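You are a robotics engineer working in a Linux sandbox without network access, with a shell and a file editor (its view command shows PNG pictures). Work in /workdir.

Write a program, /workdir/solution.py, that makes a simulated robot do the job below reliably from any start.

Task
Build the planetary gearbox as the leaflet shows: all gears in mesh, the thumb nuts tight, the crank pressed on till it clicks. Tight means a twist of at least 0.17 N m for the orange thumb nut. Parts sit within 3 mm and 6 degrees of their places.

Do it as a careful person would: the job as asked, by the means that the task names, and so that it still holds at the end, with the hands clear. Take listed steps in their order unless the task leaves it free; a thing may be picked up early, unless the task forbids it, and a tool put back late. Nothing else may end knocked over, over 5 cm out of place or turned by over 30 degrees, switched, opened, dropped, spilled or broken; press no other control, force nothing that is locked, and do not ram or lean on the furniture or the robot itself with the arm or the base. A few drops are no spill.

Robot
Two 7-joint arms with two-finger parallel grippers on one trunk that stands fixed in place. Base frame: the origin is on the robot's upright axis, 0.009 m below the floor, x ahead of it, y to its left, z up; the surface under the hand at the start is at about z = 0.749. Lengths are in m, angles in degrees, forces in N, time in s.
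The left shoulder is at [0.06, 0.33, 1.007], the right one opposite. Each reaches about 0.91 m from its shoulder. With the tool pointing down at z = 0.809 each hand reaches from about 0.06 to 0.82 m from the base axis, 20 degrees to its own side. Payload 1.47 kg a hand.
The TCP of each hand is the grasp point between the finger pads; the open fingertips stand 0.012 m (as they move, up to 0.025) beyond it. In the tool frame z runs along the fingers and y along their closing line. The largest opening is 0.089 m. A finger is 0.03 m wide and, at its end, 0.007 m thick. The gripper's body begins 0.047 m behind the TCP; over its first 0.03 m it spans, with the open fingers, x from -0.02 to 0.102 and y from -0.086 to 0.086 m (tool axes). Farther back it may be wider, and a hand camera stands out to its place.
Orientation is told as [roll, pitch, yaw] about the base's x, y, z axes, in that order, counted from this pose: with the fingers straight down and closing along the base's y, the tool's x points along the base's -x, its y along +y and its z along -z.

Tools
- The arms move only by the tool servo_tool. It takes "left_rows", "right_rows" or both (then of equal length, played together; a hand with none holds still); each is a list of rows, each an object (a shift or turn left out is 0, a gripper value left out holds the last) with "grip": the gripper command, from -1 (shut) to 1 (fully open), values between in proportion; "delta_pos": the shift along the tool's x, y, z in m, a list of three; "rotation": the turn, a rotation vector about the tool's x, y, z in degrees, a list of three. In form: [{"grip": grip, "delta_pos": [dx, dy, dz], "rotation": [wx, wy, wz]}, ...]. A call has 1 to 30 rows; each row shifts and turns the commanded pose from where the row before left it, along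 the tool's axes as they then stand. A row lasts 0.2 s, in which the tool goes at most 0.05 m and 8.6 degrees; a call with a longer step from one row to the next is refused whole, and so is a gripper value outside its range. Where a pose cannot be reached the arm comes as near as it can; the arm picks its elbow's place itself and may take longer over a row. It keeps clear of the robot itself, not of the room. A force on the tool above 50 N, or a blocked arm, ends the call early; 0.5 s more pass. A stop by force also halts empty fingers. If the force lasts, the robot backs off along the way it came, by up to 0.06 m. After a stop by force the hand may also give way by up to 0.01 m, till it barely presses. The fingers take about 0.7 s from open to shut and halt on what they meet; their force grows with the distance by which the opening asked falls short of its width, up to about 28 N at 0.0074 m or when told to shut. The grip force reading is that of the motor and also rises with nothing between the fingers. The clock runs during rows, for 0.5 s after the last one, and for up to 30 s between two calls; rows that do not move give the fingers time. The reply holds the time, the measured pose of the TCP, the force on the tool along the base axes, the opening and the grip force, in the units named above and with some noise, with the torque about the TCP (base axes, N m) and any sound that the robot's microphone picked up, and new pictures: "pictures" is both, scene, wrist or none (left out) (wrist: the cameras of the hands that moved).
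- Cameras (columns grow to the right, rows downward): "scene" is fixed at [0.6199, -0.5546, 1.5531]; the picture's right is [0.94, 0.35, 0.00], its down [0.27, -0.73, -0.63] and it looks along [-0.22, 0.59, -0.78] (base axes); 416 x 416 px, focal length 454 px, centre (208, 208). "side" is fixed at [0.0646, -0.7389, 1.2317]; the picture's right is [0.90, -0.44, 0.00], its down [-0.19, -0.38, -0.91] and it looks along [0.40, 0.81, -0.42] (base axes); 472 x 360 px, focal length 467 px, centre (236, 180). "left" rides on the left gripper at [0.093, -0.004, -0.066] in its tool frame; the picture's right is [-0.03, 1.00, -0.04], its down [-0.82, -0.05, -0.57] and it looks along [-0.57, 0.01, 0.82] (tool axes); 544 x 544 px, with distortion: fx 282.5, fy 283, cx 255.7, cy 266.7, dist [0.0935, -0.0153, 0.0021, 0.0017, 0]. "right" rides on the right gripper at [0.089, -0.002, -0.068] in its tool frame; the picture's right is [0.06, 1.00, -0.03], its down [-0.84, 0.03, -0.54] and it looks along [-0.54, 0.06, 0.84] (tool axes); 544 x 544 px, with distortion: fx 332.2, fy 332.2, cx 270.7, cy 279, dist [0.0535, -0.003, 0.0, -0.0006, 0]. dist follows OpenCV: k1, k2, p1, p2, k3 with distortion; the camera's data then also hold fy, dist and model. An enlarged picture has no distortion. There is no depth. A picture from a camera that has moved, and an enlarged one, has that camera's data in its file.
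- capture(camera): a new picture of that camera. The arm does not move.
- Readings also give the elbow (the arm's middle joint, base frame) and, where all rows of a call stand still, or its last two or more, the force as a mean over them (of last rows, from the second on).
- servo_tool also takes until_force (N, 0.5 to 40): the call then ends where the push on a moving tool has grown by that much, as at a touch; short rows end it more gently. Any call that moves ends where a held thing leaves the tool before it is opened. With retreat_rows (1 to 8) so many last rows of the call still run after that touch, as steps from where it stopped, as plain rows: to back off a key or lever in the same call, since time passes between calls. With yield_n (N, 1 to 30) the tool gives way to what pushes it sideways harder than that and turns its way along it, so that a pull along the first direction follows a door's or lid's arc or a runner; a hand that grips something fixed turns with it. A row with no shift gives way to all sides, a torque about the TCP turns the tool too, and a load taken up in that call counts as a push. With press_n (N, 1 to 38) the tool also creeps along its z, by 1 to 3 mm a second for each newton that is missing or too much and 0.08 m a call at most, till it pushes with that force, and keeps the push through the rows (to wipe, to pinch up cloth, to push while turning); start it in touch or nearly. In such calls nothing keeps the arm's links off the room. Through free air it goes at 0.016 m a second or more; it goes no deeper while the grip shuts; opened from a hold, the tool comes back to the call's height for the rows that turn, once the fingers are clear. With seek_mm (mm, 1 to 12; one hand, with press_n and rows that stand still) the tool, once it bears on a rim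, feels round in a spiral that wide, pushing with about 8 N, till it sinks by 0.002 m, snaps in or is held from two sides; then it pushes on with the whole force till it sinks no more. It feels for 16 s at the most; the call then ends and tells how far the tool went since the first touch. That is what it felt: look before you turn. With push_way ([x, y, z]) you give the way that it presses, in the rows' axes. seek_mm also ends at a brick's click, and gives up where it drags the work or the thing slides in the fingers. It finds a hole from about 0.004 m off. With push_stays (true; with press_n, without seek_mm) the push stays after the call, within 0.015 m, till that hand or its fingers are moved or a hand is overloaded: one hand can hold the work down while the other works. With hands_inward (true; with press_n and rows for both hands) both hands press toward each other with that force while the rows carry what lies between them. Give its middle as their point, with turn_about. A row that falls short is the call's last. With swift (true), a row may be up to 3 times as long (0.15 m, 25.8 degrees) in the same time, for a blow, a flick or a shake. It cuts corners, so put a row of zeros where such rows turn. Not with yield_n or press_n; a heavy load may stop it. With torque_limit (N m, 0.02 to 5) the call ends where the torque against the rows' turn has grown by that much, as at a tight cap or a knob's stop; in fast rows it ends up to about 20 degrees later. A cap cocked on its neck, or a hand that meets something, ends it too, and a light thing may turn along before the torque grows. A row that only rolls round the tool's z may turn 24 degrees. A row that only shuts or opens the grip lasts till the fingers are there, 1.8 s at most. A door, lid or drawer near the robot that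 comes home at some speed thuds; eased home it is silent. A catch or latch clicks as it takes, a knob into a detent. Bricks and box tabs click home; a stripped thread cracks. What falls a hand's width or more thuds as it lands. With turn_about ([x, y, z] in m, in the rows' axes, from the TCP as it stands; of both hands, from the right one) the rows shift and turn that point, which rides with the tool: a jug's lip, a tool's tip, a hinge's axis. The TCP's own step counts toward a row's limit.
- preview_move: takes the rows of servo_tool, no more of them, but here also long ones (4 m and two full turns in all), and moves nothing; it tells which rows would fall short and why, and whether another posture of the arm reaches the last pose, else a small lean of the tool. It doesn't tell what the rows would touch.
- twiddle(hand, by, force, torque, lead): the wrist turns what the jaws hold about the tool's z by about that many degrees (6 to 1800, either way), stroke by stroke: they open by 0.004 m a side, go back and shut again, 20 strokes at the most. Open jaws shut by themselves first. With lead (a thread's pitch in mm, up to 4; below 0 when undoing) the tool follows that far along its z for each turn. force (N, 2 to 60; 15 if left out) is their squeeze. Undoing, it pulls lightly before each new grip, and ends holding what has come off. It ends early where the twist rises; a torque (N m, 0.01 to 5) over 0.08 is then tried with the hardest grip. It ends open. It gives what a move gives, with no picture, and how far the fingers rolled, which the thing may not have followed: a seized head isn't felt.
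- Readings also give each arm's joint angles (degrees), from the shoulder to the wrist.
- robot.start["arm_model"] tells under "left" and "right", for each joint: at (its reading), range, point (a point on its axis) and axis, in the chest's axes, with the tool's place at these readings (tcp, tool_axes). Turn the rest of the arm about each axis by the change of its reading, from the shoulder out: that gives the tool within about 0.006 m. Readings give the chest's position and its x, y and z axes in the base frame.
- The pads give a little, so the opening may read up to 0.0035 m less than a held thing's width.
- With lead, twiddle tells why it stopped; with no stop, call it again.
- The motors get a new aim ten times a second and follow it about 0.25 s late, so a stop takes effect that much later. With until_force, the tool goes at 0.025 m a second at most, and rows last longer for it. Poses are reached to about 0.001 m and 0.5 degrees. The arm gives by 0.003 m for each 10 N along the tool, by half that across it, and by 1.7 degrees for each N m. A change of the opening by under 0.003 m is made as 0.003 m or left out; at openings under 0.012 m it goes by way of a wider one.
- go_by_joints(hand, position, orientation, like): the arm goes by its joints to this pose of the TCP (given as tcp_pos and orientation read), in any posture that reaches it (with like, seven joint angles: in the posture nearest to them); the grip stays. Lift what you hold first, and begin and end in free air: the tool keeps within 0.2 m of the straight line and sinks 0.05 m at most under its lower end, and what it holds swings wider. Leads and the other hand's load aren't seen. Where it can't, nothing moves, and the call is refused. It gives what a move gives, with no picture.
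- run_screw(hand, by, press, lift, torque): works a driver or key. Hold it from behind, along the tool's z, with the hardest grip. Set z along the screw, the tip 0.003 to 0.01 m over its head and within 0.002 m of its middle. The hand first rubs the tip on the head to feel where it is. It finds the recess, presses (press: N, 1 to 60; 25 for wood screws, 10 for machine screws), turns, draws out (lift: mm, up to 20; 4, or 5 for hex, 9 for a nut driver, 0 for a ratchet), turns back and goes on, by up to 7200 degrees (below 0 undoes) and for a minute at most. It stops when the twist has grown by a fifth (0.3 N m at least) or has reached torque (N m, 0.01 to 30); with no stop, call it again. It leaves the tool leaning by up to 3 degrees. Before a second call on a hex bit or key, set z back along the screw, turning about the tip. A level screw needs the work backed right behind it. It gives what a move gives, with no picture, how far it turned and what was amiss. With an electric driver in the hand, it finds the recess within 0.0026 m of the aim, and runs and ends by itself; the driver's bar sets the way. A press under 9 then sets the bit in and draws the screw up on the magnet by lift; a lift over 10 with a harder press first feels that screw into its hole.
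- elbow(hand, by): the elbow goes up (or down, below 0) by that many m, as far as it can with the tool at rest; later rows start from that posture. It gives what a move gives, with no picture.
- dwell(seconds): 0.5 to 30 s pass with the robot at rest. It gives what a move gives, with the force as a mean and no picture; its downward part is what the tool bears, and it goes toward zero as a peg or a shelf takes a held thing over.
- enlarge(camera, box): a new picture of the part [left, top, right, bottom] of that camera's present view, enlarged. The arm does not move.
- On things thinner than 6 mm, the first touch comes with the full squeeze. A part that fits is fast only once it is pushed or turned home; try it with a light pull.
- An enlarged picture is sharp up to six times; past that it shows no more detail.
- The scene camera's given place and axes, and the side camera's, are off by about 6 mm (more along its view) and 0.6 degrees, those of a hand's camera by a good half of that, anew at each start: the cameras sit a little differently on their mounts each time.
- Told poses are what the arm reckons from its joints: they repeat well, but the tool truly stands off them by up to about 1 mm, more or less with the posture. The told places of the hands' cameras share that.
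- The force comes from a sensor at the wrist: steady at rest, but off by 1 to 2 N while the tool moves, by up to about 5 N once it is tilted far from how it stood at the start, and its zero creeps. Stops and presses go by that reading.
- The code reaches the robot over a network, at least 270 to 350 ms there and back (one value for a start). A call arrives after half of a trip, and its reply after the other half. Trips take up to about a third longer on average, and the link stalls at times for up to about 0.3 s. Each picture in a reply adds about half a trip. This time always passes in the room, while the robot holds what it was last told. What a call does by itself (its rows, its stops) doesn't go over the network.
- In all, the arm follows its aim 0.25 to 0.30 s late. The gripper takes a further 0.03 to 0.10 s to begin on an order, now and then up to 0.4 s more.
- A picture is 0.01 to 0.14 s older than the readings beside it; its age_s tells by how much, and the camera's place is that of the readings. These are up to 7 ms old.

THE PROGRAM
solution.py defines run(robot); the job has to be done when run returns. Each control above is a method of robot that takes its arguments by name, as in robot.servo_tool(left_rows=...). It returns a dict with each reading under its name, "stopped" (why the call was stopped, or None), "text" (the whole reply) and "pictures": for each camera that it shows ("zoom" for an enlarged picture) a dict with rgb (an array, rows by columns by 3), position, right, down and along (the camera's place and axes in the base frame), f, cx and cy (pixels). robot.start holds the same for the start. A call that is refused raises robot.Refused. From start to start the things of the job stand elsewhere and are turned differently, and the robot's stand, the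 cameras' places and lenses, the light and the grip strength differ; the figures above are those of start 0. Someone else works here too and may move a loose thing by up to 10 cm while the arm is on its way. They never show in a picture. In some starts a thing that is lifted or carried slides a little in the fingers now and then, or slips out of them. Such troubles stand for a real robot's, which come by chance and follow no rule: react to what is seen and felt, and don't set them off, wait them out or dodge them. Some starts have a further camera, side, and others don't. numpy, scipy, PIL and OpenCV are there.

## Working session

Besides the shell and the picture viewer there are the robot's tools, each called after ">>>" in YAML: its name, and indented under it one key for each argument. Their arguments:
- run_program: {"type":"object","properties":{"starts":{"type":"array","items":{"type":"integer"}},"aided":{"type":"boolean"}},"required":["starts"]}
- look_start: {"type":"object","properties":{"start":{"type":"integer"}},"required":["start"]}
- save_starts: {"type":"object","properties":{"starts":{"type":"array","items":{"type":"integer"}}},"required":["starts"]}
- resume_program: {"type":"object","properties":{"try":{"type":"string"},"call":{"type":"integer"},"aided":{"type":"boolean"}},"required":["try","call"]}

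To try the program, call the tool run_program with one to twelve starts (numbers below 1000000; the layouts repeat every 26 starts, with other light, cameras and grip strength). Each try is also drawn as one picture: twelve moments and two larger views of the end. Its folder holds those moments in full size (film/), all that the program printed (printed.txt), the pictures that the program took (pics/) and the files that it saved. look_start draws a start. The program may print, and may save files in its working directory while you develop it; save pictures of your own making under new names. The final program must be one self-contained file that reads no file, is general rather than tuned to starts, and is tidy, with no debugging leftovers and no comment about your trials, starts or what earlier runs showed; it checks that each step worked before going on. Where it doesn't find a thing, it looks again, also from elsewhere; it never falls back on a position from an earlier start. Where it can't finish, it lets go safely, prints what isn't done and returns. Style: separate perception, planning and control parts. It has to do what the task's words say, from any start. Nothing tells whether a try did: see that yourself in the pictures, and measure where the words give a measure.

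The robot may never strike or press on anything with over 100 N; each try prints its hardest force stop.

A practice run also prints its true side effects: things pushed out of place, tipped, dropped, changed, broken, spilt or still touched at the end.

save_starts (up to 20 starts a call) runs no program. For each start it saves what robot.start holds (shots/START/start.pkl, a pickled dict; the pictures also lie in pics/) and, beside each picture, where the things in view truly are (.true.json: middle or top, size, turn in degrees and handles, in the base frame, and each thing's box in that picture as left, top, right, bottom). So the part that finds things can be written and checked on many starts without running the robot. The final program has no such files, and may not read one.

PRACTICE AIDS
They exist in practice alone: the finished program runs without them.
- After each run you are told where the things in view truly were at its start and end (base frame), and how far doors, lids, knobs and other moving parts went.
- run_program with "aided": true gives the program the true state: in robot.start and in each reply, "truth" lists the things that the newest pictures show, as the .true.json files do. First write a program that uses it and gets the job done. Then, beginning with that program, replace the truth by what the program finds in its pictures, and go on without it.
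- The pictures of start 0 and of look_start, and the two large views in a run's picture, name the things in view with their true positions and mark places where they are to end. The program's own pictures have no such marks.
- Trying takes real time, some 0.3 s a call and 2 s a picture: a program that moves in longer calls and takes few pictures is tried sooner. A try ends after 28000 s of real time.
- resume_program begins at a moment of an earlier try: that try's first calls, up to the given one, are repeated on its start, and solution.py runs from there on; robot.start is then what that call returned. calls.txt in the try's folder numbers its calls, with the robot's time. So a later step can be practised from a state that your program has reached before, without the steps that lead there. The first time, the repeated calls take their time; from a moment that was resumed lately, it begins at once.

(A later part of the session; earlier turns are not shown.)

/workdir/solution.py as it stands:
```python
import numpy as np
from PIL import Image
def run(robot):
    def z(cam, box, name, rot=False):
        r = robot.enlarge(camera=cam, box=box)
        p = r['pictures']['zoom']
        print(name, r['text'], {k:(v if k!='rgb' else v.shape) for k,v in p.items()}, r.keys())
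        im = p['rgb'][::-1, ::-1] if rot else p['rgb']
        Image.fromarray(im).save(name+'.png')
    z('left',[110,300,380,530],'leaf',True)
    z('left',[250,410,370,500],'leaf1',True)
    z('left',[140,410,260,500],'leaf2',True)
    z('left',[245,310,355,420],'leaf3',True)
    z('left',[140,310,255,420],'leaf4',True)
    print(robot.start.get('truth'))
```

View /workdir/v/leaf.png

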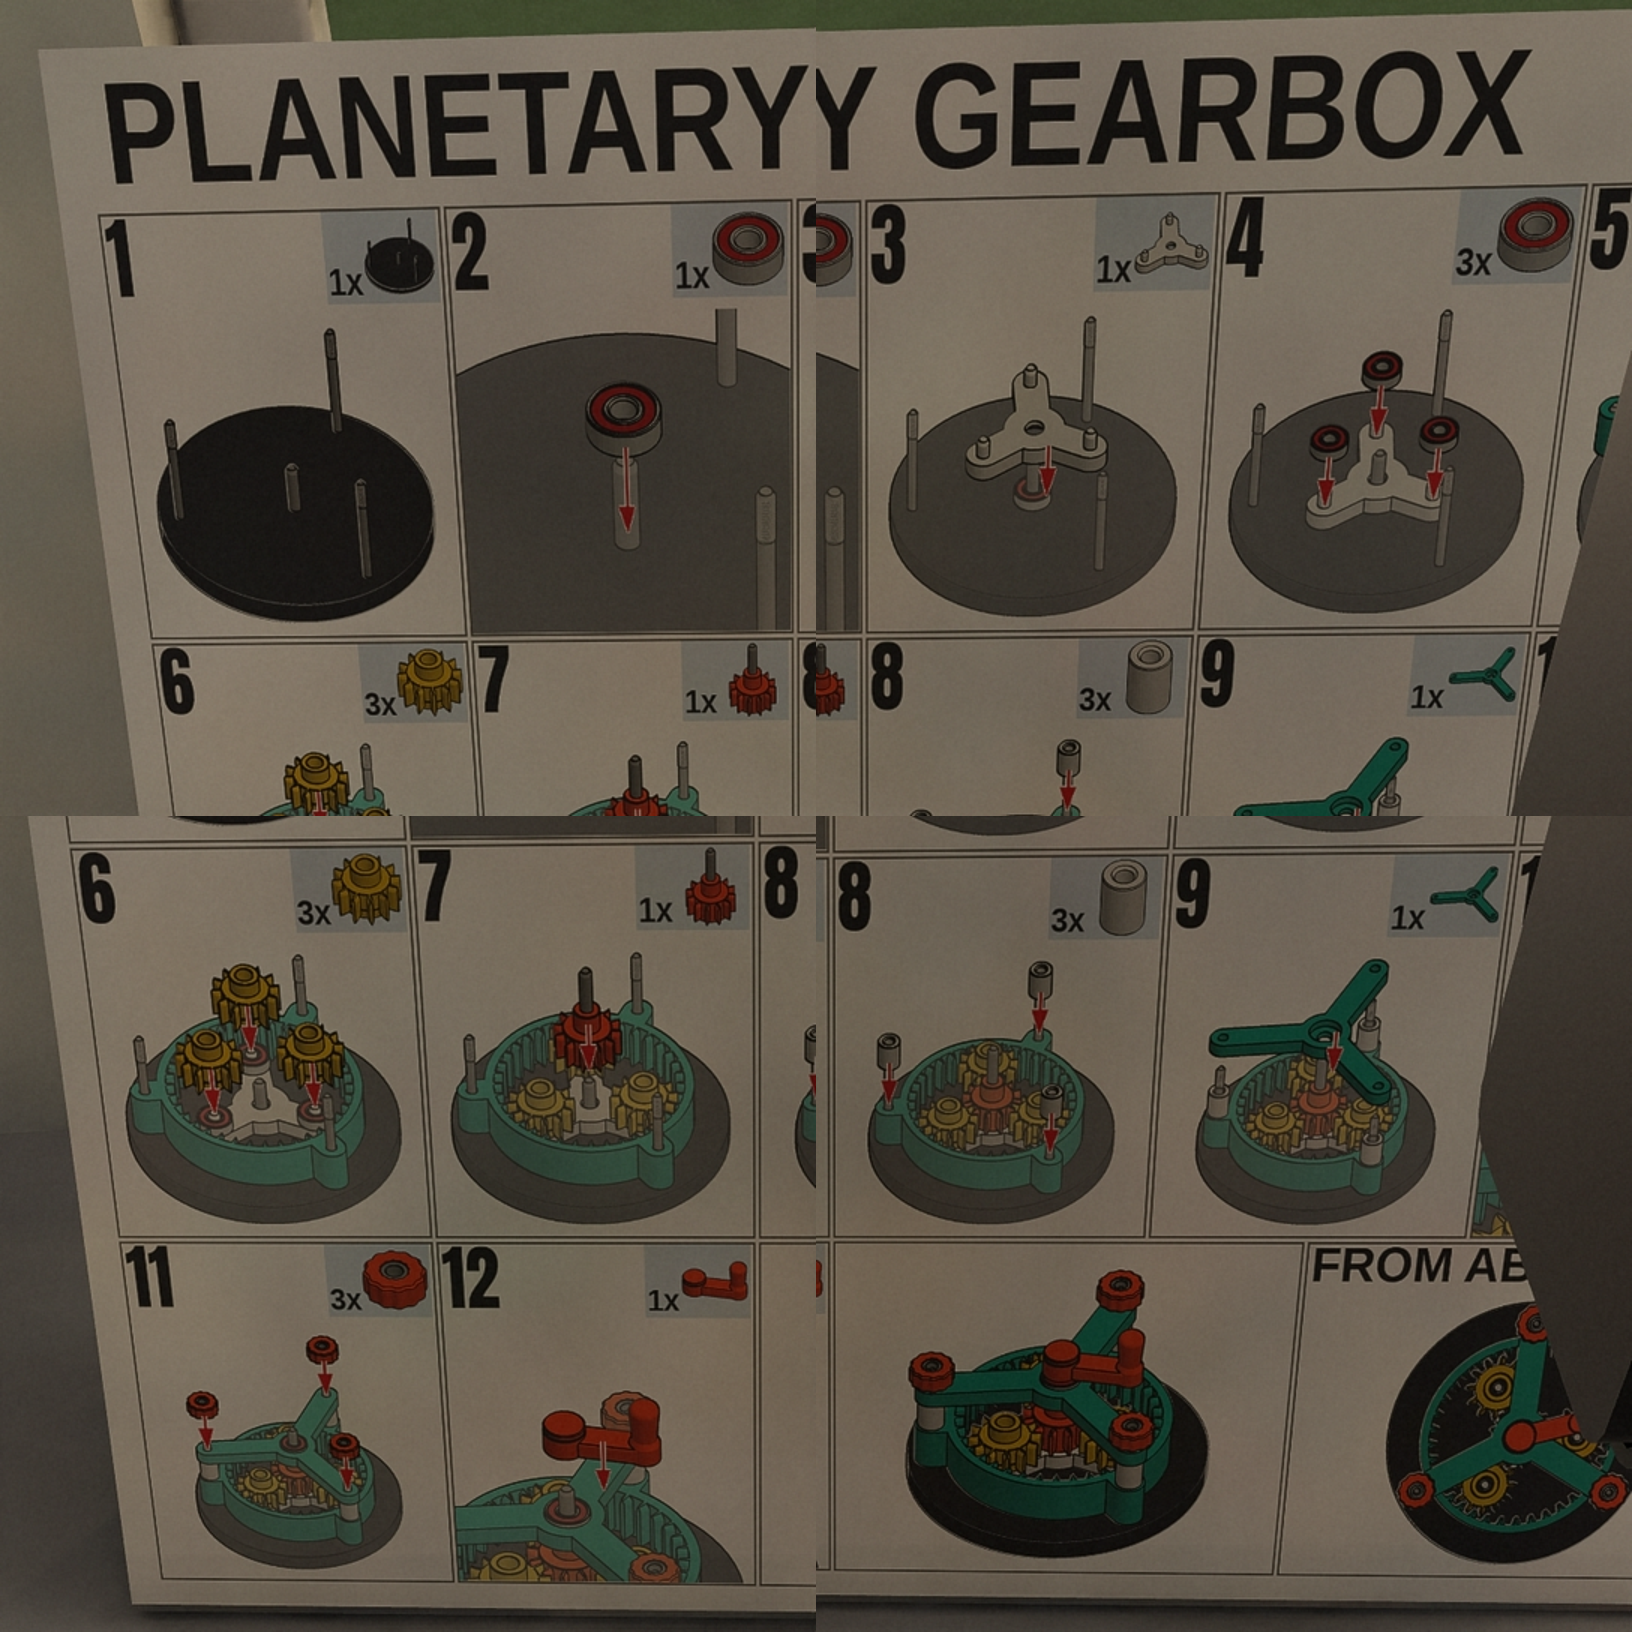

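```bash
cd /workdir && python3 -c "
import pickle,json,numpy as np
np.set_printoptions(precision=3,suppress=True,linewidth=200)
for i in range(40):
    s=pickle.load(open(f'shots/{i}/start.pkl','rb'))
    P=s['pictures']
    o=[]
    for h in ('left','right'):
        p=P[h]; o.append('%s f%.0f %s %s'%(p['rgb'].shape[:2],p['f'],p['position']-np.array(s[h+'_tcp_pos']),p['along']))
    print(i,s['chest position'],s['arm_model']['left']['point'][0],s['left_tcp_pos'],s['right_tcp_pos'],s['left_orientation'],len(P))
    if i<12: print('     ',*o)
"

```

```text
0 [0.0, 0.0001, 1.0071] [0.06, 0.33, 0.0] [0.3634, 0.146, 1.1063] [0.3719, -0.1234, 1.0926] [0.0, 0.0, 0.0] 4
      (544, 544) f282 [-0.093 -0.005  0.067] [ 0.569  0.014 -0.822] (544, 544) f332 [-0.089 -0.002  0.069] [ 0.541  0.06  -0.839]
1 [0.0004, 0.0001, 1.0071] [0.06, 0.33, 0.0] [0.4496, 0.1095, 1.0475] [0.4224, -0.3724, 1.0214] [0.0, 0.0, 0.0] 4
      (544, 544) f312 [-0.089 -0.006  0.068] [ 0.547 -0.055 -0.835] (544, 544) f289 [-0.092  0.003  0.067] [ 0.528 -0.037 -0.848]
2 [-0.0001, 0.0001, 1.007] [0.06, 0.33, 0.0] [0.4319, 0.1664, 1.0442] [0.4761, -0.238, 0.9899] [0.0, 0.0, 0.1] 4
      (544, 544) f328 [-0.089  0.003  0.068] [ 0.578  0.059 -0.814] (544, 544) f321 [-0.089 -0.001  0.066] [ 0.582 -0.015 -0.813]
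3 [-0.0, 0.0, 1.007] [0.06, 0.33, 0.0] [0.3881, 0.2526, 1.0896] [0.3781, -0.105, 1.0632] [0.1, 0.1, -0.1] 4
      (544, 544) f323 [-0.09  -0.001  0.064] [ 0.459  0.043 -0.887] (544, 544) f361 [-0.086  0.005  0.064] [ 0.539 -0.069 -0.839]
4 [-0.0001, 0.0001, 1.0069] [0.06, 0.33, 0.0] [0.462, 0.027, 1.0506] [0.4093, -0.4536, 1.0687] [0.0, 0.0, 0.0] 4
      (544, 544) f281 [-0.089 -0.001  0.069] [ 0.482 -0.027 -0.876] (544, 544) f348 [-0.089 -0.     0.067] [ 0.523  0.044 -0.851]
5 [0.0002, 0.0001, 1.007] [0.06, 0.33, 0.0] [0.3971, 0.2371, 1.0884] [0.4359, -0.1548, 0.9948] [0.0, 0.1, 0.0] 4
      (544, 544) f322 [-0.094 -0.001  0.07 ] [ 0.577 -0.029 -0.816] (544, 544) f279 [-0.091  0.006  0.066] [ 0.517 -0.032 -0.855]
6 [-0.0, -0.0001, 1.0067] [0.06, 0.33, 0.0] [0.4424, 0.1359, 1.0608] [0.4566, -0.2351, 1.0529] [0.0, 0.0, 0.0] 4
      (544, 544) f350 [-0.089 -0.004  0.067] [ 0.453 -0.04  -0.891] (544, 544) f331 [-0.094 -0.     0.069] [ 0.58  -0.057 -0.813]
7 [0.0, 0.0001, 1.007] [0.06, 0.33, 0.0] [0.4691, 0.2551, 1.0041] [0.4411, -0.1399, 1.0655] [0.0, 0.1, 0.1] 4
      (544, 544) f331 [-0.091  0.004  0.069] [ 0.511  0.037 -0.859] (544, 544) f316 [-0.093 -0.001  0.065] [ 0.553 -0.056 -0.831]
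8 [-0.0001, -0.0001, 1.0071] [0.06, 0.33, 0.0] [0.4447, 0.1273, 1.06] [0.4466, -0.2511, 1.0281] [0.0, 0.0, 0.0] 4
      (544, 544) f345 [-0.093 -0.003  0.064] [ 0.485 -0.046 -0.873] (544, 544) f338 [-0.094  0.004  0.069] [ 0.585 -0.009 -0.811]
9 [-0.0, 0.0001, 1.0069] [0.06, 0.33, 0.0] [0.449, 0.1131, 1.0171] [0.427, -0.1779, 1.0402] [0.0, 0.0, 0.0] 4
      (544, 544) f338 [-0.084  0.001  0.065] [ 0.563 -0.024 -0.826] (544, 544) f285 [-0.084 -0.005  0.064] [ 0.48   0.007 -0.877]
10 [0.0001, 0.0002, 1.0069] [0.06, 0.33, 0.0] [0.4045, 0.2251, 1.0325] [0.3748, -0.1123, 1.0731] [0.0, 0.0, 0.0] 4
      (544, 544) f307 [-0.09  -0.004  0.067] [ 0.526 -0.035 -0.85 ] (544, 544) f316 [-0.086  0.     0.065] [ 0.507 -0.042 -0.861]
11 [0.0001, -0.0001, 1.0069] [0.06, 0.33, 0.0] [0.4553, -0.0829, 1.0193] [0.3437, -0.5256, 1.1076] [0.0, 0.0, 0.0] 4
      (544, 544) f306 [-0.095 -0.004  0.07 ] [ 0.568 -0.011 -0.823] (544, 544) f311 [-0.089 -0.003  0.069] [ 0.504 -0.046 -0.862]
12 [-0.0001, 0.0, 1.007] [0.06, 0.33, 0.0] [0.4374, 0.1509, 1.0603] [0.472, -0.3163, 1.0308] [0.0, 0.0, 0.0] 4
13 [0.0002, -0.0, 1.0071] [0.06, 0.33, 0.0] [0.3509, 0.1742, 1.0984] [0.3615, -0.1503, 1.0821] [0.0, 0.0, 0.0] 4
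14 [0.0001, -0.0, 1.007] [0.06, 0.33, 0.0] [0.4314, 0.1667, 1.0154] [0.4297, -0.1718, 1.0712] [0.1, 0.1, 0.0] 4
15 [-0.0, 0.0, 1.0071] [0.06, 0.33, 0.0] [0.3849, 0.0712, 1.0619] [0.5525, -0.2756, 1.0054] [0.0, 0.0, 0.0] 4
16 [-0.0, -0.0001, 1.0069] [0.06, 0.33, 0.0] [0.3564, 0.1629, 1.0915] [0.426, -0.1819, 1.0558] [0.0, 0.0, 0.0] 4
17 [-0.0001, -0.0001, 1.0068] [0.06, 0.33, 0.0] [0.4469, 0.12, 1.0449] [0.4673, -0.268, 1.0081] [0.0, 0.0, 0.0] 4
18 [0.0001, 0.0001, 1.007] [0.06, 0.33, 0.0] [0.4378, 0.1508, 0.9963] [0.3619, -0.1493, 1.0969] [0.0, 0.0, 0.0] 4
19 [-0.0001, 0.0001, 1.007] [0.06, 0.33, 0.0] [0.4371, 0.1523, 1.0256] [0.4165, -0.2022, 1.0309] [0.0, 0.0, 0.0] 4
20 [-0.0002, -0.0001, 1.0071] [0.06, 0.33, 0.0] [0.4301, 0.1706, 1.0004] [0.446, -0.259, 1.0098] [0.0, 0.0, -0.1] 4
21 [0.0, 0.0, 1.007] [0.06, 0.33, 0.0] [0.4465, 0.2571, 1.0075] [0.442, -0.1359, 1.0045] [-0.1, 0.1, 0.1] 4
22 [-0.0001, 0.0, 1.0071] [0.06, 0.33, 0.0] [0.3725, 0.1213, 1.0948] [0.3993, -0.234, 1.0868] [0.1, 0.0, -0.2] 4
23 [0.0001, 0.0001, 1.007] [0.06, 0.33, 0.0] [0.3759, 0.1087, 1.0847] [0.4278, -0.176, 1.0438] [0.2, 0.0, 0.0] 4
24 [-0.0002, 0.0, 1.0072] [0.06, 0.33, 0.0] [0.3877, 0.2527, 1.0618] [0.4395, -0.1454, 1.0075] [0.1, -0.1, -0.1] 4
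25 [-0.0, -0.0001, 1.0072] [0.06, 0.33, 0.0] [0.4545, 0.088, 1.0214] [0.4006, -0.2318, 1.0525] [0.0, 0.0, 0.0] 4
26 [-0.0001, 0.0001, 1.0072] [0.06, 0.33, 0.0] [0.3887, 0.2512, 1.0784] [0.4326, -0.1645, 0.9954] [-0.1, -0.1, 0.0] 4
27 [0.0001, 0.0, 1.0071] [0.06, 0.33, 0.0] [0.4547, 0.0852, 1.016] [0.4292, -0.2894, 1.0746] [0.0, 0.0, 0.0] 4
28 [-0.0, 0.0001, 1.007] [0.06, 0.33, 0.0] [0.4246, 0.184, 1.0537] [0.3605, -0.1526, 1.0882] [-0.1, 0.0, 0.0] 4
29 [0.0001, -0.0001, 1.0072] [0.06, 0.33, 0.0] [0.4044, 0.2252, 1.0853] [0.4701, -0.1399, 1.0112] [0.0, 0.0, 0.0] 4
30 [0.0001, 0.0002, 1.007] [0.06, 0.33, 0.0] [0.3907, -0.0285, 1.0901] [0.4626, -0.4562, 1.0409] [0.0, 0.0, 0.0] 4
31 [-0.0003, -0.0002, 1.0069] [0.06, 0.33, 0.0] [0.482, 0.2369, 0.9955] [0.4475, -0.1189, 1.0156] [0.0, -0.1, 0.0] 4
32 [-0.0, 0.0001, 1.007] [0.06, 0.33, 0.0] [0.4537, 0.2265, 1.0254] [0.4226, -0.1888, 1.0453] [-0.1, 0.0, 0.0] 4
33 [-0.0, 0.0, 1.0071] [0.06, 0.33, 0.0] [0.3995, 0.2335, 1.0455] [0.4475, -0.1177, 1.032] [-0.1, 0.1, 0.0] 4
34 [0.0001, -0.0, 1.0067] [0.06, 0.33, 0.0] [0.4246, 0.1845, 1.0844] [0.4084, -0.2195, 1.0296] [0.0, 0.0, 0.1] 4
35 [-0.0, -0.0, 1.007] [0.06, 0.33, 0.0] [0.4405, 0.1432, 1.0293] [0.4335, -0.3119, 1.0579] [0.1, 0.0, -0.1] 4
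36 [0.0001, 0.0001, 1.0071] [0.06, 0.33, 0.0] [0.3576, 0.1604, 1.0869] [0.424, -0.1856, 1.0813] [-0.1, 0.1, 0.3] 4
37 [-0.0001, -0.0, 1.0069] [0.06, 0.33, 0.0] [0.3857, -0.0668, 1.0549] [0.365, -0.417, 1.0918] [0.0, 0.0, 0.0] 4
38 [0.0, 0.0, 1.0071] [0.06, 0.33, 0.0] [0.4263, 0.1803, 1.0579] [0.4792, -0.2838, 1.0319] [-0.1, 0.0, 0.0] 4
39 [-0.0001, 0.0001, 1.0069] [0.06, 0.33, 0.0] [0.409, 0.2174, 1.0362] [0.4131, -0.2092, 1.0417] [0.0, 0.0, 0.2] 4
```

>>> look_start:
  start: 16

```text
clock: 0.0
left_tcp_pos: [0.3564, 0.1629, 1.0915]
left_orientation: [0.0, 0.0, 0.0]
left_wrist_force: [0.0, 0.0, 0.0]
left_wrist_torque: [0.0, 0.0, 0.0]
left_finger_gap: 0.0888
left_grasp_force: 0.0
left_joint angles: [50.6, -27.9, -15.8, 121.7, -7.4, 85.3, -142.9]
left_elbow: [0.0129, 0.4109, 1.2901]
right_tcp_pos: [0.426, -0.1819, 1.0558]
right_orientation: [0.0, 0.0, -0.1]
right_wrist_force: [0.0, 0.0, 0.0]
right_wrist_torque: [0.0, 0.0, 0.0]
right_finger_gap: 0.0888
right_grasp_force: 0.1
right_joint angles: [65.7, -21.2, -36.6, 118.8, -12.7, 78.7, -146.3]
right_elbow: [0.061, -0.4041, 1.2951]
chest position: [-0.0, -0.0001, 1.0069]
chest axes: [[1.0, -0.0005, 0.0], [0.0005, 1.0, 0.0], [0.0, 0.0, 1.0]]
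pictures: runs/004_start16/pics/000_scene.png, runs/004_start16/pics/000_right.png, runs/004_start16/pics/000_left.png, runs/004_start16/pics/000_side.png
```

```bash
cd /workdir && python3 -c "
from PIL import Image
import numpy as np
rows=[]
for s in (16,33):
    ims=[np.array(Image.open(f'shots/{s}/pics/000_{c}.png').convert('RGB').resize((544,544),Image.BICUBIC)) for c in ('scene','left','side')]
    rows.append(np.hstack(ims))
Image.fromarray(np.vstack(rows)).save('v/a.png')
"; cat shots/16/pics/000_scene.true.json | head -c 600
```

```text
{"time_s": 0.0, "things": [{"name": "gearbox base", "centre": [0.758, 0.135, 0.773], "size": [0.168, 0.168, 0.075], "yaw": -94.0, "tilt": 0, "foot_top_z": [0.735, 0.81], "box": [168, 191, 235, 244]}, {"name": "red bearing", "centre": [0.64, 0.189, 0.739], "size": [0.022, 0.022, 0.007], "yaw": 122.0, "tilt": 0, "foot_top_z": [0.735, 0.742], "box": [227, 245, 237, 253]}, {"name": "red bearing", "centre": [0.598, 0.051, 0.739], "size": [0.022, 0.022, 0.007], "yaw": 74.0, "tilt": 0, "foot_top_z": [0.735, 0.742], "box": [268, 222, 277, 229]}, {"name": "red bearing", "centre": [0.941, 0.118, 0.739],
```

View /workdir/v/a.png

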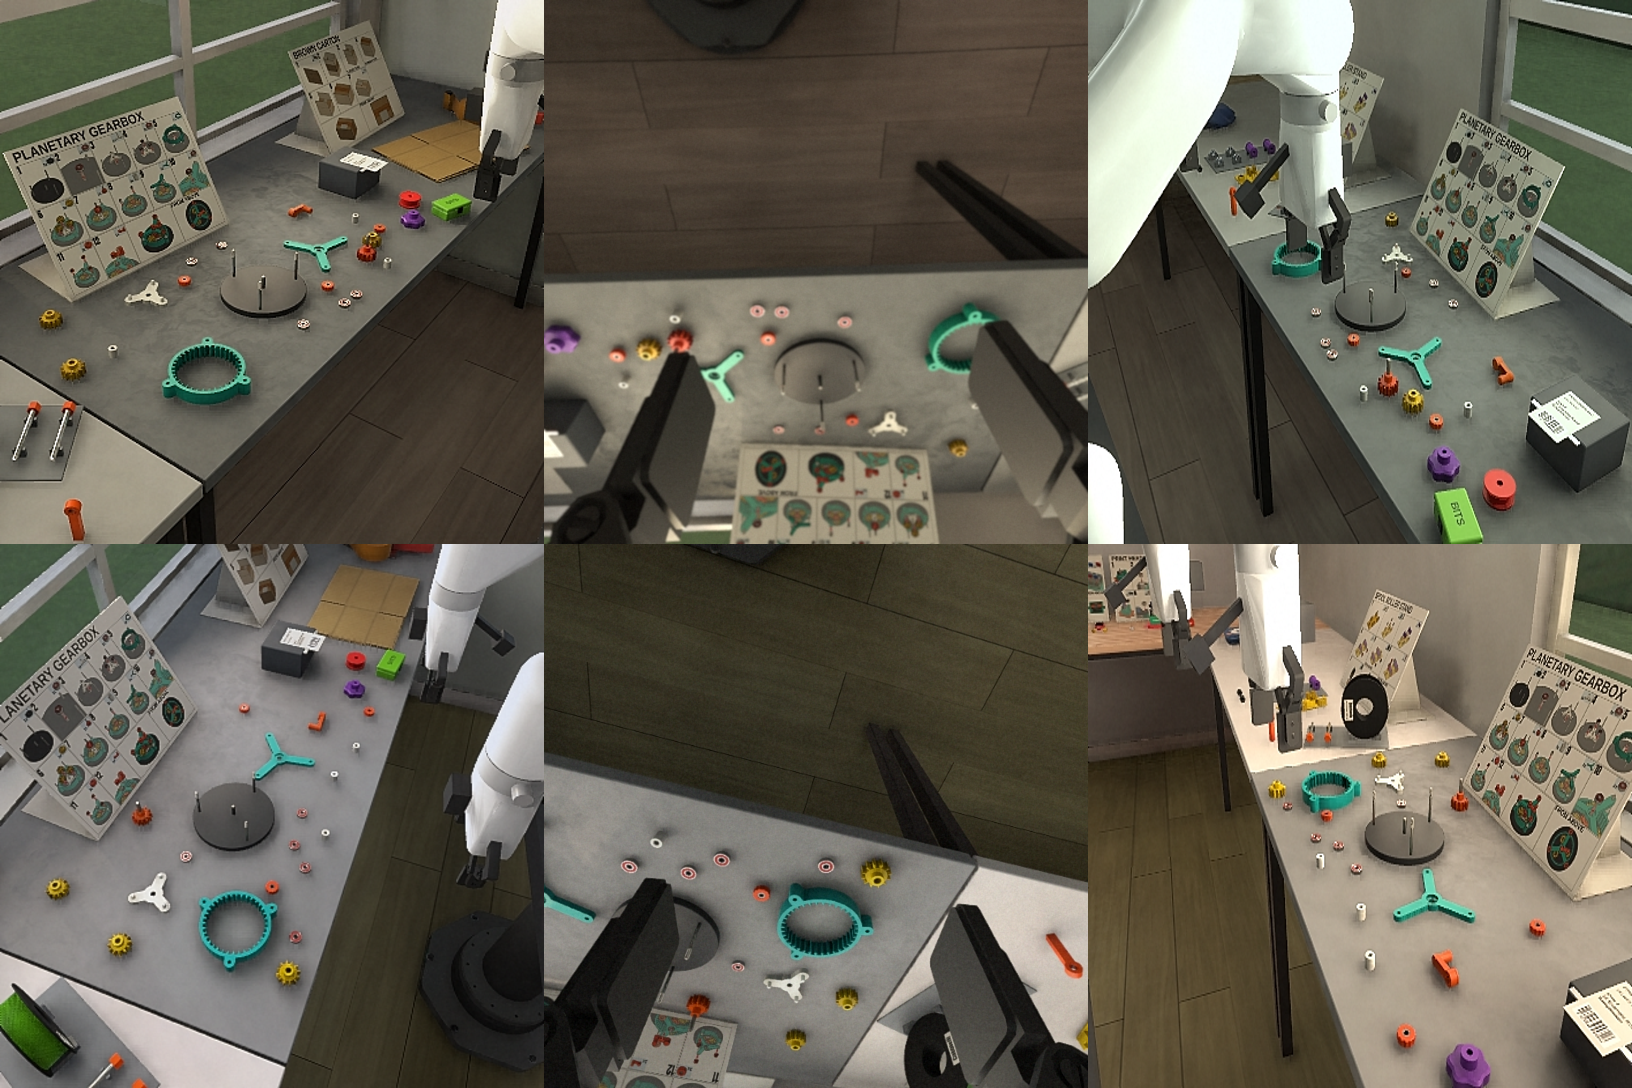

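```bash
cd /workdir && mkdir -p dev && cat > dev/lib0.py <<'EOF'
import numpy as np, cv2, pickle, time
from scipy.spatial.transform import Rotation as Rot
np.set_printoptions(precision=4, suppress=True, linewidth=200)
R0 = np.diag([-1., 1., -1.])
def Rz(a): return Rot.from_euler('z', a, degrees=True).as_matrix()
def Ry(a): return Rot.from_euler('y', a, degrees=True).as_matrix()
def Rx(a): return Rot.from_euler('x', a, degrees=True).as_matrix()
def down(yaw, pitch=0.): return Rz(yaw) @ Ry(pitch) @ R0
def project(p, X):
    X = np.atleast_2d(X) - p['position']
    z = X @ p['along']; x = X @ p['right'] / z; y = X @ p['down'] / z
    if 'dist' in p:
        k1, k2, p1, p2, k3 = p['dist']; r = x*x + y*y; s = 1 + k1*r + k2*r*r + k3*r**3
        x, y = x*s + 2*p1*x*y + p2*(r + 2*x*x), y*s + p1*(r + 2*y*y) + 2*p2*x*y
    return np.c_[p['cx'] + p['f']*x, p['cy'] + p.get('fy', p['f'])*y]
SHOTS = {}
class Arm:
    def __init__(s, robot, side):
        s.robot, s.side = robot, side
        s.take(robot.start); s.cp, s.cR = s.p.copy(), s.R.copy()
        s.mount = None
    def take(s, r):
        k = s.side + '_'
        if k + 'tcp_pos' not in r: return
        s.p = np.array(r[k + 'tcp_pos']); s.R = Rot.from_euler('xyz', r[k + 'orientation'], degrees=True).as_matrix() @ R0
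        s.o = np.array(r[k+'orientation'])
        s.F = np.array(r[k + 'wrist_force']); s.T = np.array(r[k + 'wrist_torque']); s.gap = r[k + 'finger_gap']; s.gf = r[k + 'grasp_force']
        s.q = np.array(r[k + 'joint angles']); s.last = r
    def say(s, tag=''):
        extra = [l for l in s.last['text'].split('\n') if not l.startswith(('left_', 'right_', 'chest', 'clock'))]
        print(tag, s.side[0], 't', s.last.get('clock'), s.p, 'err', np.round((s.p - s.cp)*1000, 1), s.o, 'F', s.F, 'T', s.T, 'gap', s.gap, s.gf, s.last['stopped'] or '', extra or '')
    def send(s, rows, **kw):
        r = s.robot.servo_tool(**{s.side + '_rows': rows}, **kw); s.take(r); return r
    def rows(s, p, R, step=0.045, turn=8.0, grip=None):
        rv = Rot.from_matrix(s.cR.T @ R).as_rotvec(degrees=True)
        n = int(max(1, np.ceil(np.linalg.norm(p - s.cp)/step), np.ceil(np.linalg.norm(rv)/turn)))
        out = []; d = (p - s.cp)/n; dR = Rot.from_rotvec(rv/n, degrees=True).as_matrix()
        for i in range(n):
            row = {'delta_pos': (s.cR.T @ d).tolist(), 'rotation': (rv/n).tolist()}
            if grip is not None: row['grip'] = grip
            out.append(row); s.cR = s.cR @ dR; s.cp = s.cp + d
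        return out
    def sync(s): s.cp, s.cR = s.p.copy(), s.R.copy()
    def move(s, p, R=None, step=0.045, turn=8.0, grip=None, rest=1, **kw):
        rows = s.rows(np.array(p, float), s.cR if R is None else R, step, turn, grip) + [{}]*rest
        for i in range(0, len(rows), 30):
            r = s.send([dict(x, delta_pos=x.get('delta_pos', [0, 0, 0])) for x in rows[i:i+30]], **kw)
            if r['stopped']: break
        return r
    def grip(s, g, n=1):
        return s.send([{'grip': g}]*n)
    def cam(s):
        if s.mount is None:
            p = s.robot.capture(camera=s.side)['pictures'][s.side]
            s.mount = dict(p); s.mount.pop('rgb')
            s.mount['position'] = s.R.T @ (p['position'] - s.p)
            for k in ('right', 'down', 'along'): s.mount[k] = s.R.T @ p[k]
        c = dict(s.mount); c['position'] = s.p + s.R @ c['position']
        for k in ('right', 'down', 'along'): c[k] = s.R @ c[k]
        return c
    def zoom(s, X, rad, name):
        c = s.cam(); u = project(c, X)[0]; h = max(45.4, c['f']*rad/((np.array(X) - c['position']) @ c['along']))
        h = min(h, 272); u = np.clip(u, h, 544 - h)
        r = s.robot.enlarge(camera=s.side, box=[float(v) for v in (u[0]-h, u[1]-h, u[0]+h, u[1]+h)])
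        p = dict(r['pictures']['zoom'], tcp=s.p.copy(), R=s.R.copy(), side=s.side, q=s.q.copy(), gap=s.gap, truth=r.get('truth'))
        SHOTS[name] = p; cv2.imwrite(name + '.png', p['rgb'][..., ::-1]); pickle.dump(SHOTS, open('shots.pkl', 'wb'))
        return p
    def shot(s, name):
        r = s.robot.capture(camera=s.side)
        p = dict(r['pictures'][s.side], tcp=s.p.copy(), R=s.R.copy(), side=s.side, q=s.q.copy(), gap=s.gap, truth=r.get('truth'))
        SHOTS[name] = p; cv2.imwrite(name + '.png', p['rgb'][..., ::-1]); pickle.dump(SHOTS, open('shots.pkl', 'wb'))
        return p
def things(r, name): return [t for t in r['truth'] if t['name'] == name]
EOF
cat > dev/e1.py <<'EOF'
def run(robot):
    t0=time.time()
    L, R = Arm(robot, 'left'), Arm(robot, 'right')
    zt = 0.749
    def views(A, xy, h, rad, name, yaws, H=0.075):
        X = np.array([*xy, zt + h])
        for i, yaw in enumerate(yaws):
            Rm = down(yaw)
            if i == 0:
                A.move(X + [0, 0, H] - Rm[:, 0]*0.08, Rm); A.say(name); A.zoom(X, rad*1.3, f'{name}_top')
            A.move(X + [0, 0, H*0.8] + Rm[:, 0]*0.01, Rm); A.say(name); A.zoom(X, rad, f'{name}_{i}')
        print(time.time()-t0, A.q)
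    views(R, (0.481, -0.103), 0.004, 0.018, 'bearing', [30, 120])
    views(R, (0.324, -0.042), 0.009, 0.018, 'spacer', [90, 30])
    views(R, (0.339, -0.303), 0.028, 0.036, 'sun', [40, 130])
    views(R, (0.473, -0.217), 0.005, 0.09, 'bridge', [130, 40], 0.12)
    views(R, (0.565, -0.10), 0.015, 0.045, 'crank', [30, 110])
    views(R, (0.39, -0.12), 0.005, 0.025, 'nut', [110, 30])
    R.move([0.35, -0.3, 1.0])
    views(L, (0.446, 0.21), 0.012, 0.028, 'planet', [-30, -120])
    views(L, (0.552, 0.223), 0.009, 0.05, 'carrier', [-120, -30])
    views(L, (0.371, 0.31), 0.012, 0.09, 'ring', [-40, -130], 0.12)
    views(L, (0.431, 0.039), 0.03, 0.1, 'base', [-130, -40], 0.13)
    L.zoom(np.array([0.431, 0.039, 0.78]), 0.025, 'pin')
    print(L.last['text'])
EOF
cat dev/lib0.py dev/e1.py > solution.py
```

```text
(no output)
```

>>> run_program:
  starts: [0]
  aided: true

```text
start 0: the program ran to its end; ended at 94 s after 64 calls; force stops 0; side effects: none; picture: runs/005_start0/film.png
truly, at the start (base frame, m): gearbox base middle [0.431, 0.039, 0.787], turned -78.0 degrees; red bearing middle [0.481, -0.103, 0.753], turned 104.0 degrees; red bearing middle [0.359, -0.085, 0.753], turned 155.0 degrees; red bearing middle [0.281, 0.07, 0.753], turned 145.0 degrees; red bearing middle [0.327, 0.186, 0.753], turned -36.0 degrees; red bearing middle [0.261, 0.213, 0.753], turned 35.0 degrees; planet carrier middle [0.552, 0.223, 0.758], turned -50.0 degrees; ring gear middle [0.371, 0.31, 0.761], turned -157.0 degrees; planet gear middle [0.557, 0.023, 0.762], turned 29.0 degrees; planet gear middle [0.593, 0.384, 0.762], turned -69.0 degrees; planet gear middle [0.446, 0.21, 0.762], turned 35.0 degrees; sun gear middle [0.339, -0.303, 0.777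], turned 14.0 degrees; three-armed bridge middle [0.473, -0.217, 0.754], turned -99.0 degrees; white spacer middle [0.518, 0.326, 0.758], turned 168.0 degrees; white spacer middle [0.631, -0.175, 0.758], turned -167.0 degrees; white spacer middle [0.324, -0.042, 0.758], turned 93.0 degrees
truly, at the end (base frame, m): gearbox base middle [0.427, 0.05, 0.787], turned -69.0 degrees; red bearing middle [0.481, -0.103, 0.753], turned 104.0 degrees; red bearing middle [0.359, -0.085, 0.753], turned 155.0 degrees; red bearing middle [0.281, 0.07, 0.753], turned 145.0 degrees; red bearing middle [0.327, 0.186, 0.753], turned -36.0 degrees; red bearing middle [0.261, 0.213, 0.753], turned 35.0 degrees; planet carrier middle [0.552, 0.223, 0.758], turned -50.0 degrees; ring gear middle [0.371, 0.31, 0.761], turned -157.0 degrees; planet gear middle [0.557, 0.023, 0.762], turned 29.0 degrees; planet gear middle [0.593, 0.384, 0.762], turned -69.0 degrees; planet gear middle [0.446, 0.21, 0.762], turned 35.0 degrees; sun gear middle [0.339, -0.303, 0.777], turned 14.0 degrees; three-armed bridge middle [0.473, -0.217, 0.754], turned -99.0 degrees; white spacer middle [0.518, 0.326, 0.758], turned 168.0 degrees; white spacer middle [0.631, -0.175, 0.758], turned -167.0 degrees; white spacer middle [0.324, -0.042, 0.758], turned 93.0 degrees
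105.6  -19.3    1.1] [ 0.3  0.5 25.3] F [-0.2  0.   0.1] T [-0.01 -0.02  0.  ] gap 0.089 0.1  ["left joints allow a turn about the tool's z of: [90.0, -260.0]"]
50.671385765075684 [115.9 -95.5 -78.5 135.3 -85.2 102.2 -83.6]
ring l t 76.5 [0.3499 0.1345 0.8825] err [ -82.4 -124.1    1.5] [ 0.1  0.5 15. ] F [-0.1  0.2  0. ] T [-0.04 -0.01  0.  ] gap 0.089 0.0  ["left joints allow a turn about the tool's z of: [100.0, -290.0]"]
ring l t 78.8 [0.2624 0.1108 0.8592] err [-100.9 -205.6    2.2] [ 0.1  0.5 15. ] F [0.2 0.  0. ] T [0.   0.03 0.  ] gap 0.089 0.0  ["left joints allow a turn about the tool's z of: [110.0, -340.0]"]
ring l t 82.8 [0.2697 0.1229 0.8587] err [-107.7 -194.8    1.7] [ -0.4   0.3 -74.9] F [-0.2  0.1  0. ] T [-0.04 -0.03 -0.01] gap 0.089 0.0  ["left joints allow a turn about the tool's z of: [20.0, -360.0]"]
56.77015471458435 [ 129.2  -98.2  -68.4  152.2  -74.   107.2 -152.6]
base l t 85.9 [ 0.5062 -0.0376  0.9002] err [126.6 -15.3  -8.8] [ -0.5   0.3 -74.5] F [-0.1  0.1 -0.2] T [-0.02 -0.01  0.  ] gap 0.089 0.1  ['left hand out of reach, approached as far as the arm can: row 7 (row 7: joint 7 at its end (1 is at the shoulder); short by 0.012 m and 0.0 degrees)', "left joints allow a turn about the tool's z of: [0.0, -350.0]"]
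base l t 88.2 [0.4816 0.0485 0.8744] err [44.2  1.8 -8.6] [ -0.5   0.2 -74.5] F [ 0.  -0.2  0.2] T [ 0.01 -0.01  0.  ] gap 0.089 0.1  ["left joints allow a turn about the tool's z of: [0.0, -350.0]"]
base l t 92.3 [0.4748 0.0365 0.8744] err [51.5 -8.9 -8.6] [ 0.2  0.3 15.4] F [ 0.1 -0.1  0.1] T [0.01 0.01 0.  ] gap 0.089 0.1  ["left joints allow a turn about the tool's z of: [90.0, -260.0]"]
63.254212617874146 [153.  -93.7 -70.9 109.2 -86.9 109.4 -82.5]
clock: 92.3
left_tcp_pos: [0.4748, 0.0365, 0.8744]
left_orientation: [0.2, 0.3, 15.4]
left_wrist_force: [0.1, -0.1, 0.1]
left_wrist_torque: [0.01, 0.01, 0.0]
left_finger_gap: 0.089
left_grasp_force: 0.1
left_joint angles: [153.0, -93.7, -70.9, 109.2, -86.9, 109.4, -82.5]
left_elbow: [0.3442, 0.419, 1.0051]
right_tcp_pos: [0.2551, -0.0848, 1.0123]
right_orientation: [-0.1, 0.3, -18.2]
right_wrist_force: [0.0, -0.2, 0.2]
right_wrist_torque: [0.03, 0.01, 0.0]
right_finger_gap: 0.089
right_grasp_force: 0.0
right_joint angles: [-32.2, 84.2, 132.2, 132.1, -54.3, 115.2, -51.4]
right_elbow: [0.3239, -0.4509, 1.072]
left joints allow a turn about the tool's z of: [90.0, -260.0]
chest position: [0.0, 0.0001, 1.0071]
chest axes: [[1.0, 0.0, 0.0], [0.0, 1.0, 0.0], [0.0, 0.0, 1.0]]
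```

```bash
cd /workdir; cut -c1-420 runs/005_start0/printed.txt | head -34
```

```text
bearing r t 2.6 [ 0.5504 -0.0632  0.828 ] err [ 0.1 -0.2 -0. ] [-0.1 -0.1 30. ] F [0.3 0.5 0.1] T [-0.06  0.04  0.  ] gap 0.089 0.1  ["right joints allow a turn about the tool's z of: [360.0, -30.0]"]
bearing r t 5.4 [ 0.4718 -0.1081  0.8128] err [-0.5 -0.1 -0.2] [-0.1 -0.2 29.9] F [ 0.1  0.2 -0.1] T [-0.02  0.02  0.  ] gap 0.089 0.0  ["right joints allow a turn about the tool's z of: [360.0, 0.0]"]
bearing r t 9.1 [ 0.4771 -0.1088  0.8123] err [-8.9  2.9 -0.7] [ 0.   0.1 72.2] F [ 0.1 -0.1 -0.1] T [0.02 0.01 0.  ] gap 0.089 0.1  ['right hand out of reach, approached as far as the arm can: row 6 (row 6: joint 7 at its end (1 is at the shoulder); short by 0.0 m and 3.0 degrees)', "right joints allow a turn about the tool's z of: [350.0, 0.0]"]
6.132320165634155 [ -42.8   96.4  100.9  120.4  -90.   102.7 -175.2]
spacer r t 12.5 [0.481  0.1103 0.8331] err [157.   72.3   0.1] [-0.1  0.1 42.4] F [-0.2  0.1 -0.3] T [ 0.   -0.02  0.  ] gap 0.089 0.0  ["right joints allow a turn about the tool's z of: [310.0, -30.0]"]
spacer r t 14.8 [0.4146 0.049  0.8175] err [ 90.6 101.   -0.5] [-0.1 -0.1 42.2] F [ 1.1 -0.5  0.2] T [ 0.01  0.04 -0.03] gap 0.089 0.0  ["right joints allow a turn about the tool's z of: [300.0, -40.0]"]
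spacer r t 19.0 [0.4112 0.0605 0.8175] err [ 95.9 107.5  -0.5] [ -0.1  -0.1 -17.7] F [0.1 0.  0.2] T [0.01 0.02 0.  ] gap 0.089 0.1  ["right joints allow a turn about the tool's z of: [240.0, -100.0]"]
13.100011110305786 [-14.9  93.  100.2 108.3 -89.8 100.8 -69.1]
sun r t 21.7 [ 0.3164 -0.1405  0.8521] err [-83.9 111.1   0.1] [-0.1 -0.2 -8. ] F [0.1 0.2 0. ] T [-0.02  0.02  0.01] gap 0.089 0.1  ["right joints allow a turn about the tool's z of: [300.0, -100.0]"]
sun r t 24.0 [ 0.2277 -0.1279  0.8365] err [-103.6  181.5   -0.5] [-0.2 -0.2 -8. ] F [ 0.1 -0.1  0.1] T [0.02 0.02 0.01] gap 0.089 0.0  ["right joints allow a turn about the tool's z of: [290.0, -110.0]"]
sun r t 28.1 [ 0.2356 -0.1384  0.8365] err [-109.8  172.3   -0.5] [ 0.1 -0.1 81.9] F [-0.1  0.   0.2] T [ 0.01 -0.01  0.01] gap 0.089 0.0  ["right joints allow a turn about the tool's z of: [360.0, -20.0]"]
19.02716875076294 [ -56.2  101.1  108.7  160.5  -75.9  106.5 -157.5]
bridge r t 30.6 [ 0.4027 -0.0912  0.8738] err [-18.9  64.5  -0.2] [ 0.1 -0.1 82. ] F [-0.2 -0.1  0.1] T [ 0.02 -0.02  0.01] gap 0.089 0.1  ["right joints allow a turn about the tool's z of: [360.0, 0.0]"]
bridge r t 32.6 [ 0.3968 -0.1322  0.8614] err [-82.6  92.5  11.4] [ 0.2  0.1 81.8] F [0.2 0.2 0.1] T [-0.03  0.03  0.  ] gap 0.089 0.0  ['right hand out of reach, approached as far as the arm can: row 2 (row 2: joint 2, 7 at its end (1 is at the shoulder); short by 0.019 m and 0.0 degrees)', "right joints allow a turn about the tool's z of: [350.0, 0.0]"]
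bridge r t 36.7 [ 0.3878 -0.1213  0.861 ] err [-77.5 102.1  11. ] [-0.3  0.3 -8.3] F [ 0.  -0.2  0. ] T [0.03 0.   0.01] gap 0.089 0.2  ["right joints allow a turn about the tool's z of: [300.0, -90.0]"]
24.784460306167603 [-48.2  95.2 108.5 134.7 -80.2 107.1 -84.6]
crank r t 39.6 [ 0.6227 -0.1385  0.8497] err [-11.6 -78.5  10.7] [  0.    0.2 -18. ] F [-0.2 -0.3 -0.1] T [ 0.03 -0.02  0.  ] gap 0.089 0.0  ["right joints allow a turn about the tool's z of: [280.0, -70.0]"]
crank r t 41.8 [ 0.5367 -0.1102  0.8348] err [-19.6  -5.2  10.8] [ -0.3   0.4 -18.4] F [ 0.3  0.  -0.1] T [0.   0.05 0.  ] gap 0.089 0.0  ["right joints allow a turn about the tool's z of: [260.0, -80.0]"]
crank r t 45.7 [ 0.5418 -0.1222  0.8349] err [-26.6 -12.8  10.9] [ 0.3  0.1 61.9] F [0.2 0.  0. ] T [0.01 0.03 0.01] gap 0.089 0.1  ["right joints allow a turn about the tool's z of: [350.0, 0.0]"]
30.668209075927734 [ -38.8   93.8  103.3  107.5  -89.4  103.9 -173.4]
nut r t 48.5 [0.4531 0.0751 0.8397] err [ 90.5 119.9  10.7] [ 0.2  0.2 61.8] F [ 0.2 -0.2 -0.1] T [0.03 0.02 0.  ] gap 0.089 0.1  ["right joints allow a turn about the tool's z of: [330.0, -20.0]"]
nut r t 50.8 [ 0.4097 -0.0045  0.8257] err [ 16.3 124.9  11.7] [ 0.2  0.2 61.8] F [ 0.2  0.  -0.1] T [0.   0.04 0.01] gap 0.089 0.0  ["right joints allow a turn about the tool's z of: [320.0, -20.0]"]
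nut r t 54.6 [0.4052 0.0078 0.8256] err [ 23.9 132.8  11.6] [ -0.1   0.3 -18.2] F [ 0.1 -0.2  0.1] T [0.04 0.02 0.  ] gap 0.089 0.0  ["right joints allow a turn about the tool's z of: [240.0, -100.0]"]
36.901564598083496 [-24.8  93.4 101.4 117.4 -87.4 101.7 -69.1]
planet l t 61.1 [0.5153 0.17   0.8357] err [ 0.   0.  -0.3] [ -0.1   0.3 -29.9] F [ 0.1 -0.1 -0.1] T [0.   0.01 0.01] gap 0.089 0.0  ["left joints allow a turn about the tool's z of: [20.0, -360.0]"]
planet l t 64.0 [0.4371 0.2146 0.8208] err [-0.2 -0.4 -0.2] [  0.    0.1 -29.9] F [ 0.2 -0.1  0.1] T [0.   0.03 0.  ] gap 0.089 0.0  ["left joints allow a turn about the tool's z of: [20.0, -360.0]"]
planet l t 66.7 [0.4425 0.2171 0.821 ] err [-8.5 -1.6 -0. ] [ -0.2  -0.1 -65.4] F [0.1 0.  0. ] T [-0.01  0.01  0.01] gap 0.089 0.1  ['left hand out of reach, approached as far as the arm can: row 6 (row 6: joint 7 at its end (1 is at the shoulder); short by 0.001 m and 7.0 degrees)', "left joints allow a turn about the tool's z of: [0.0, -350.0]"]
45.36610388755798 [ 116.2 -102.7  -75.8  135.1  -88.9  108.8 -175.5]
carrier l t 68.3 [0.4444 0.2175 0.82  ] err [-67.6  63.8 -13. ] [ -0.2   0.1 -64.9] F [ 0.2 -0.1  0.2] T [0.   0.02 0.  ] gap 0.089 0.1  ['left hand out of reach, approached as far as the arm can: row 1 (row 1: joint 7 at its end (1 is at the shoulder); short by 0.043 m and 0.0 degrees)', "left joints allow a turn about the tool's z of: [0.0, -350.0]"]
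carrier l t 70.1 [0.4425 0.222  0.8188] err [-114.5   -9.7    0.8] [ -0.2   0.1 -64.9] F [ 0.2 -0.1  0. ] T [0.   0.02 0.01] gap 0.089 0.0  ['left hand out of reach, approached as far as the arm can: row 1 (row 1: joint 7 at its end (1 is at the shoulder); short by 0.026 m and 0.0 degrees)', "left joints allow a turn about the tool's z of: [0.0, -350.0]"]
carrier l t 74.2 [0.4377 0.2087 0.8191] err [-105.6  -19.3    1.1] [ 0.3  0.5 25.3] F [-0.2  0.   0.1] T [-0.01 -0.02  0.  ] gap 0.089 0.1  ["left joints allow a turn about the tool's z of: [90.0, -260.0]"]
50.671385765075684 [115.9 -95.5 -78.5 135.3 -85.2 102.2 -83.6]
ring l t 76.5 [0.3499 0.1345 0.8825] err [ -82.4 -124.1    1.5] [ 0.1  0.5 15. ] F [-0.1  0.2  0. ] T [-0.04 -0.01  0.  ] gap 0.089 0.0  ["left joints allow a turn about the tool's z of: [100.0, -290.0]"]
ring l t 78.8 [0.2624 0.1108 0.8592] err [-100.9 -205.6    2.2] [ 0.1  0.5 15. ] F [0.2 0.  0. ] T [0.   0.03 0.  ] gap 0.089 0.0  ["left joints allow a turn about the tool's z of: [110.0, -340.0]"]
```

```bash
cd /workdir && python3 - <<'EOF'
s=open('dev/lib0.py').read()
s=s.replace("""            if r['stopped']: break
        return r""","""            if r['stopped'] or 'out of reach' in r['text']:
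                s.say('!!'); s.sync(); break
        return r""")
open('dev/lib0.py','w').write(s)
EOF
cat > dev/e1.py <<'EOF'
def run(robot):
    t0=time.time()
    L, R = Arm(robot, 'left'), Arm(robot, 'right')
    zt = 0.749
    def views(A, xy, h, rad, name, yaws, H=0.085):
        X = np.array([*xy, zt + h])
        for i, yaw in enumerate(yaws):
            Rm = down(yaw)
            if i == 0:
                A.move([*A.cp[:2], max(A.cp[2], 0.87)])
                A.move([*(X- Rm[:, 0]*0.08)[:2], 0.87], Rm)
                A.move(X + [0, 0, H] - Rm[:, 0]*0.08, Rm); A.zoom(X, rad*1.3, f'{name}_top')
            A.move(X + [0, 0, H*0.8] + Rm[:, 0]*0.01, Rm); A.say(name); A.zoom(X, rad, f'{name}_{i}')
        print(time.time()-t0, A.q)
    r = robot.preview_move(right_rows=[{'delta_pos':[-0.1,0,0.3]},{'delta_pos':[-0.4,0,0]},{'rotation':[0,0,-100]}]); print(r)
    r = robot.preview_move(right_rows=[{'delta_pos':[-0.1,0,0.3]},{'rotation':[0,0,100]}]); print(r)
    views(R, (0.481, -0.103), 0.004, 0.018, 'bearing', [-60, -150])
    views(R, (0.324, -0.042), 0.009, 0.018, 'spacer', [-120, -30])
    views(R, (0.339, -0.303), 0.028, 0.036, 'sun', [-40, -130, -220])
    views(R, (0.473, -0.217), 0.005, 0.09, 'bridge', [-130, -40], 0.12)
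    views(R, (0.565, -0.10), 0.015, 0.045, 'crank', [-30, -110, -170])
    views(R, (0.39, -0.12), 0.005, 0.025, 'nut', [-110, -30])
    R.move([0.35, -0.3, 1.0])
    views(L, (0.446, 0.21), 0.012, 0.028, 'planet', [30, 120])
    views(L, (0.552, 0.223), 0.009, 0.05, 'carrier', [120, 30])
    views(L, (0.371, 0.31), 0.012, 0.09, 'ring', [40, 130], 0.12)
    views(L, (0.431, 0.039), 0.03, 0.1, 'base', [220, 130, 40], 0.13)
    L.zoom(np.array([0.431, 0.039, 0.78]), 0.025, 'pin')
    for k in range(3):
        a=np.radians(-78+120*k)
        L.zoom(np.array([0.431+0.068*np.cos(a), 0.039+0.068*np.sin(a), 0.80]), 0.04, 'stud%d'%k)
EOF
cat dev/lib0.py dev/e1.py > solution.py
cat > dev/mont.py <<'EOF'
import sys,cv2,numpy as np,os
# mont.py out cols size files...
out,cols,size=sys.argv[1],int(sys.argv[2]),int(sys.argv[3]); ims=[]
for f in sys.argv[4:]:
    im=cv2.imread(f)
    if im is None: print('missing',f); continue
    im=cv2.resize(im,(size,size),interpolation=cv2.INTER_AREA if im.shape[0]>size else cv2.INTER_CUBIC)
    cv2.putText(im,os.path.basename(f)[:-4],(4,14),0,0.5,(0,255,255),1,cv2.LINE_AA); ims.append(im)
while len(ims)%cols: ims.append(ims[0]*0)
cv2.imwrite(out,np.vstack([np.hstack(ims[i:i+cols]) for i in range(0,len(ims),cols)]))
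EOF
```

```text
(no output)
```

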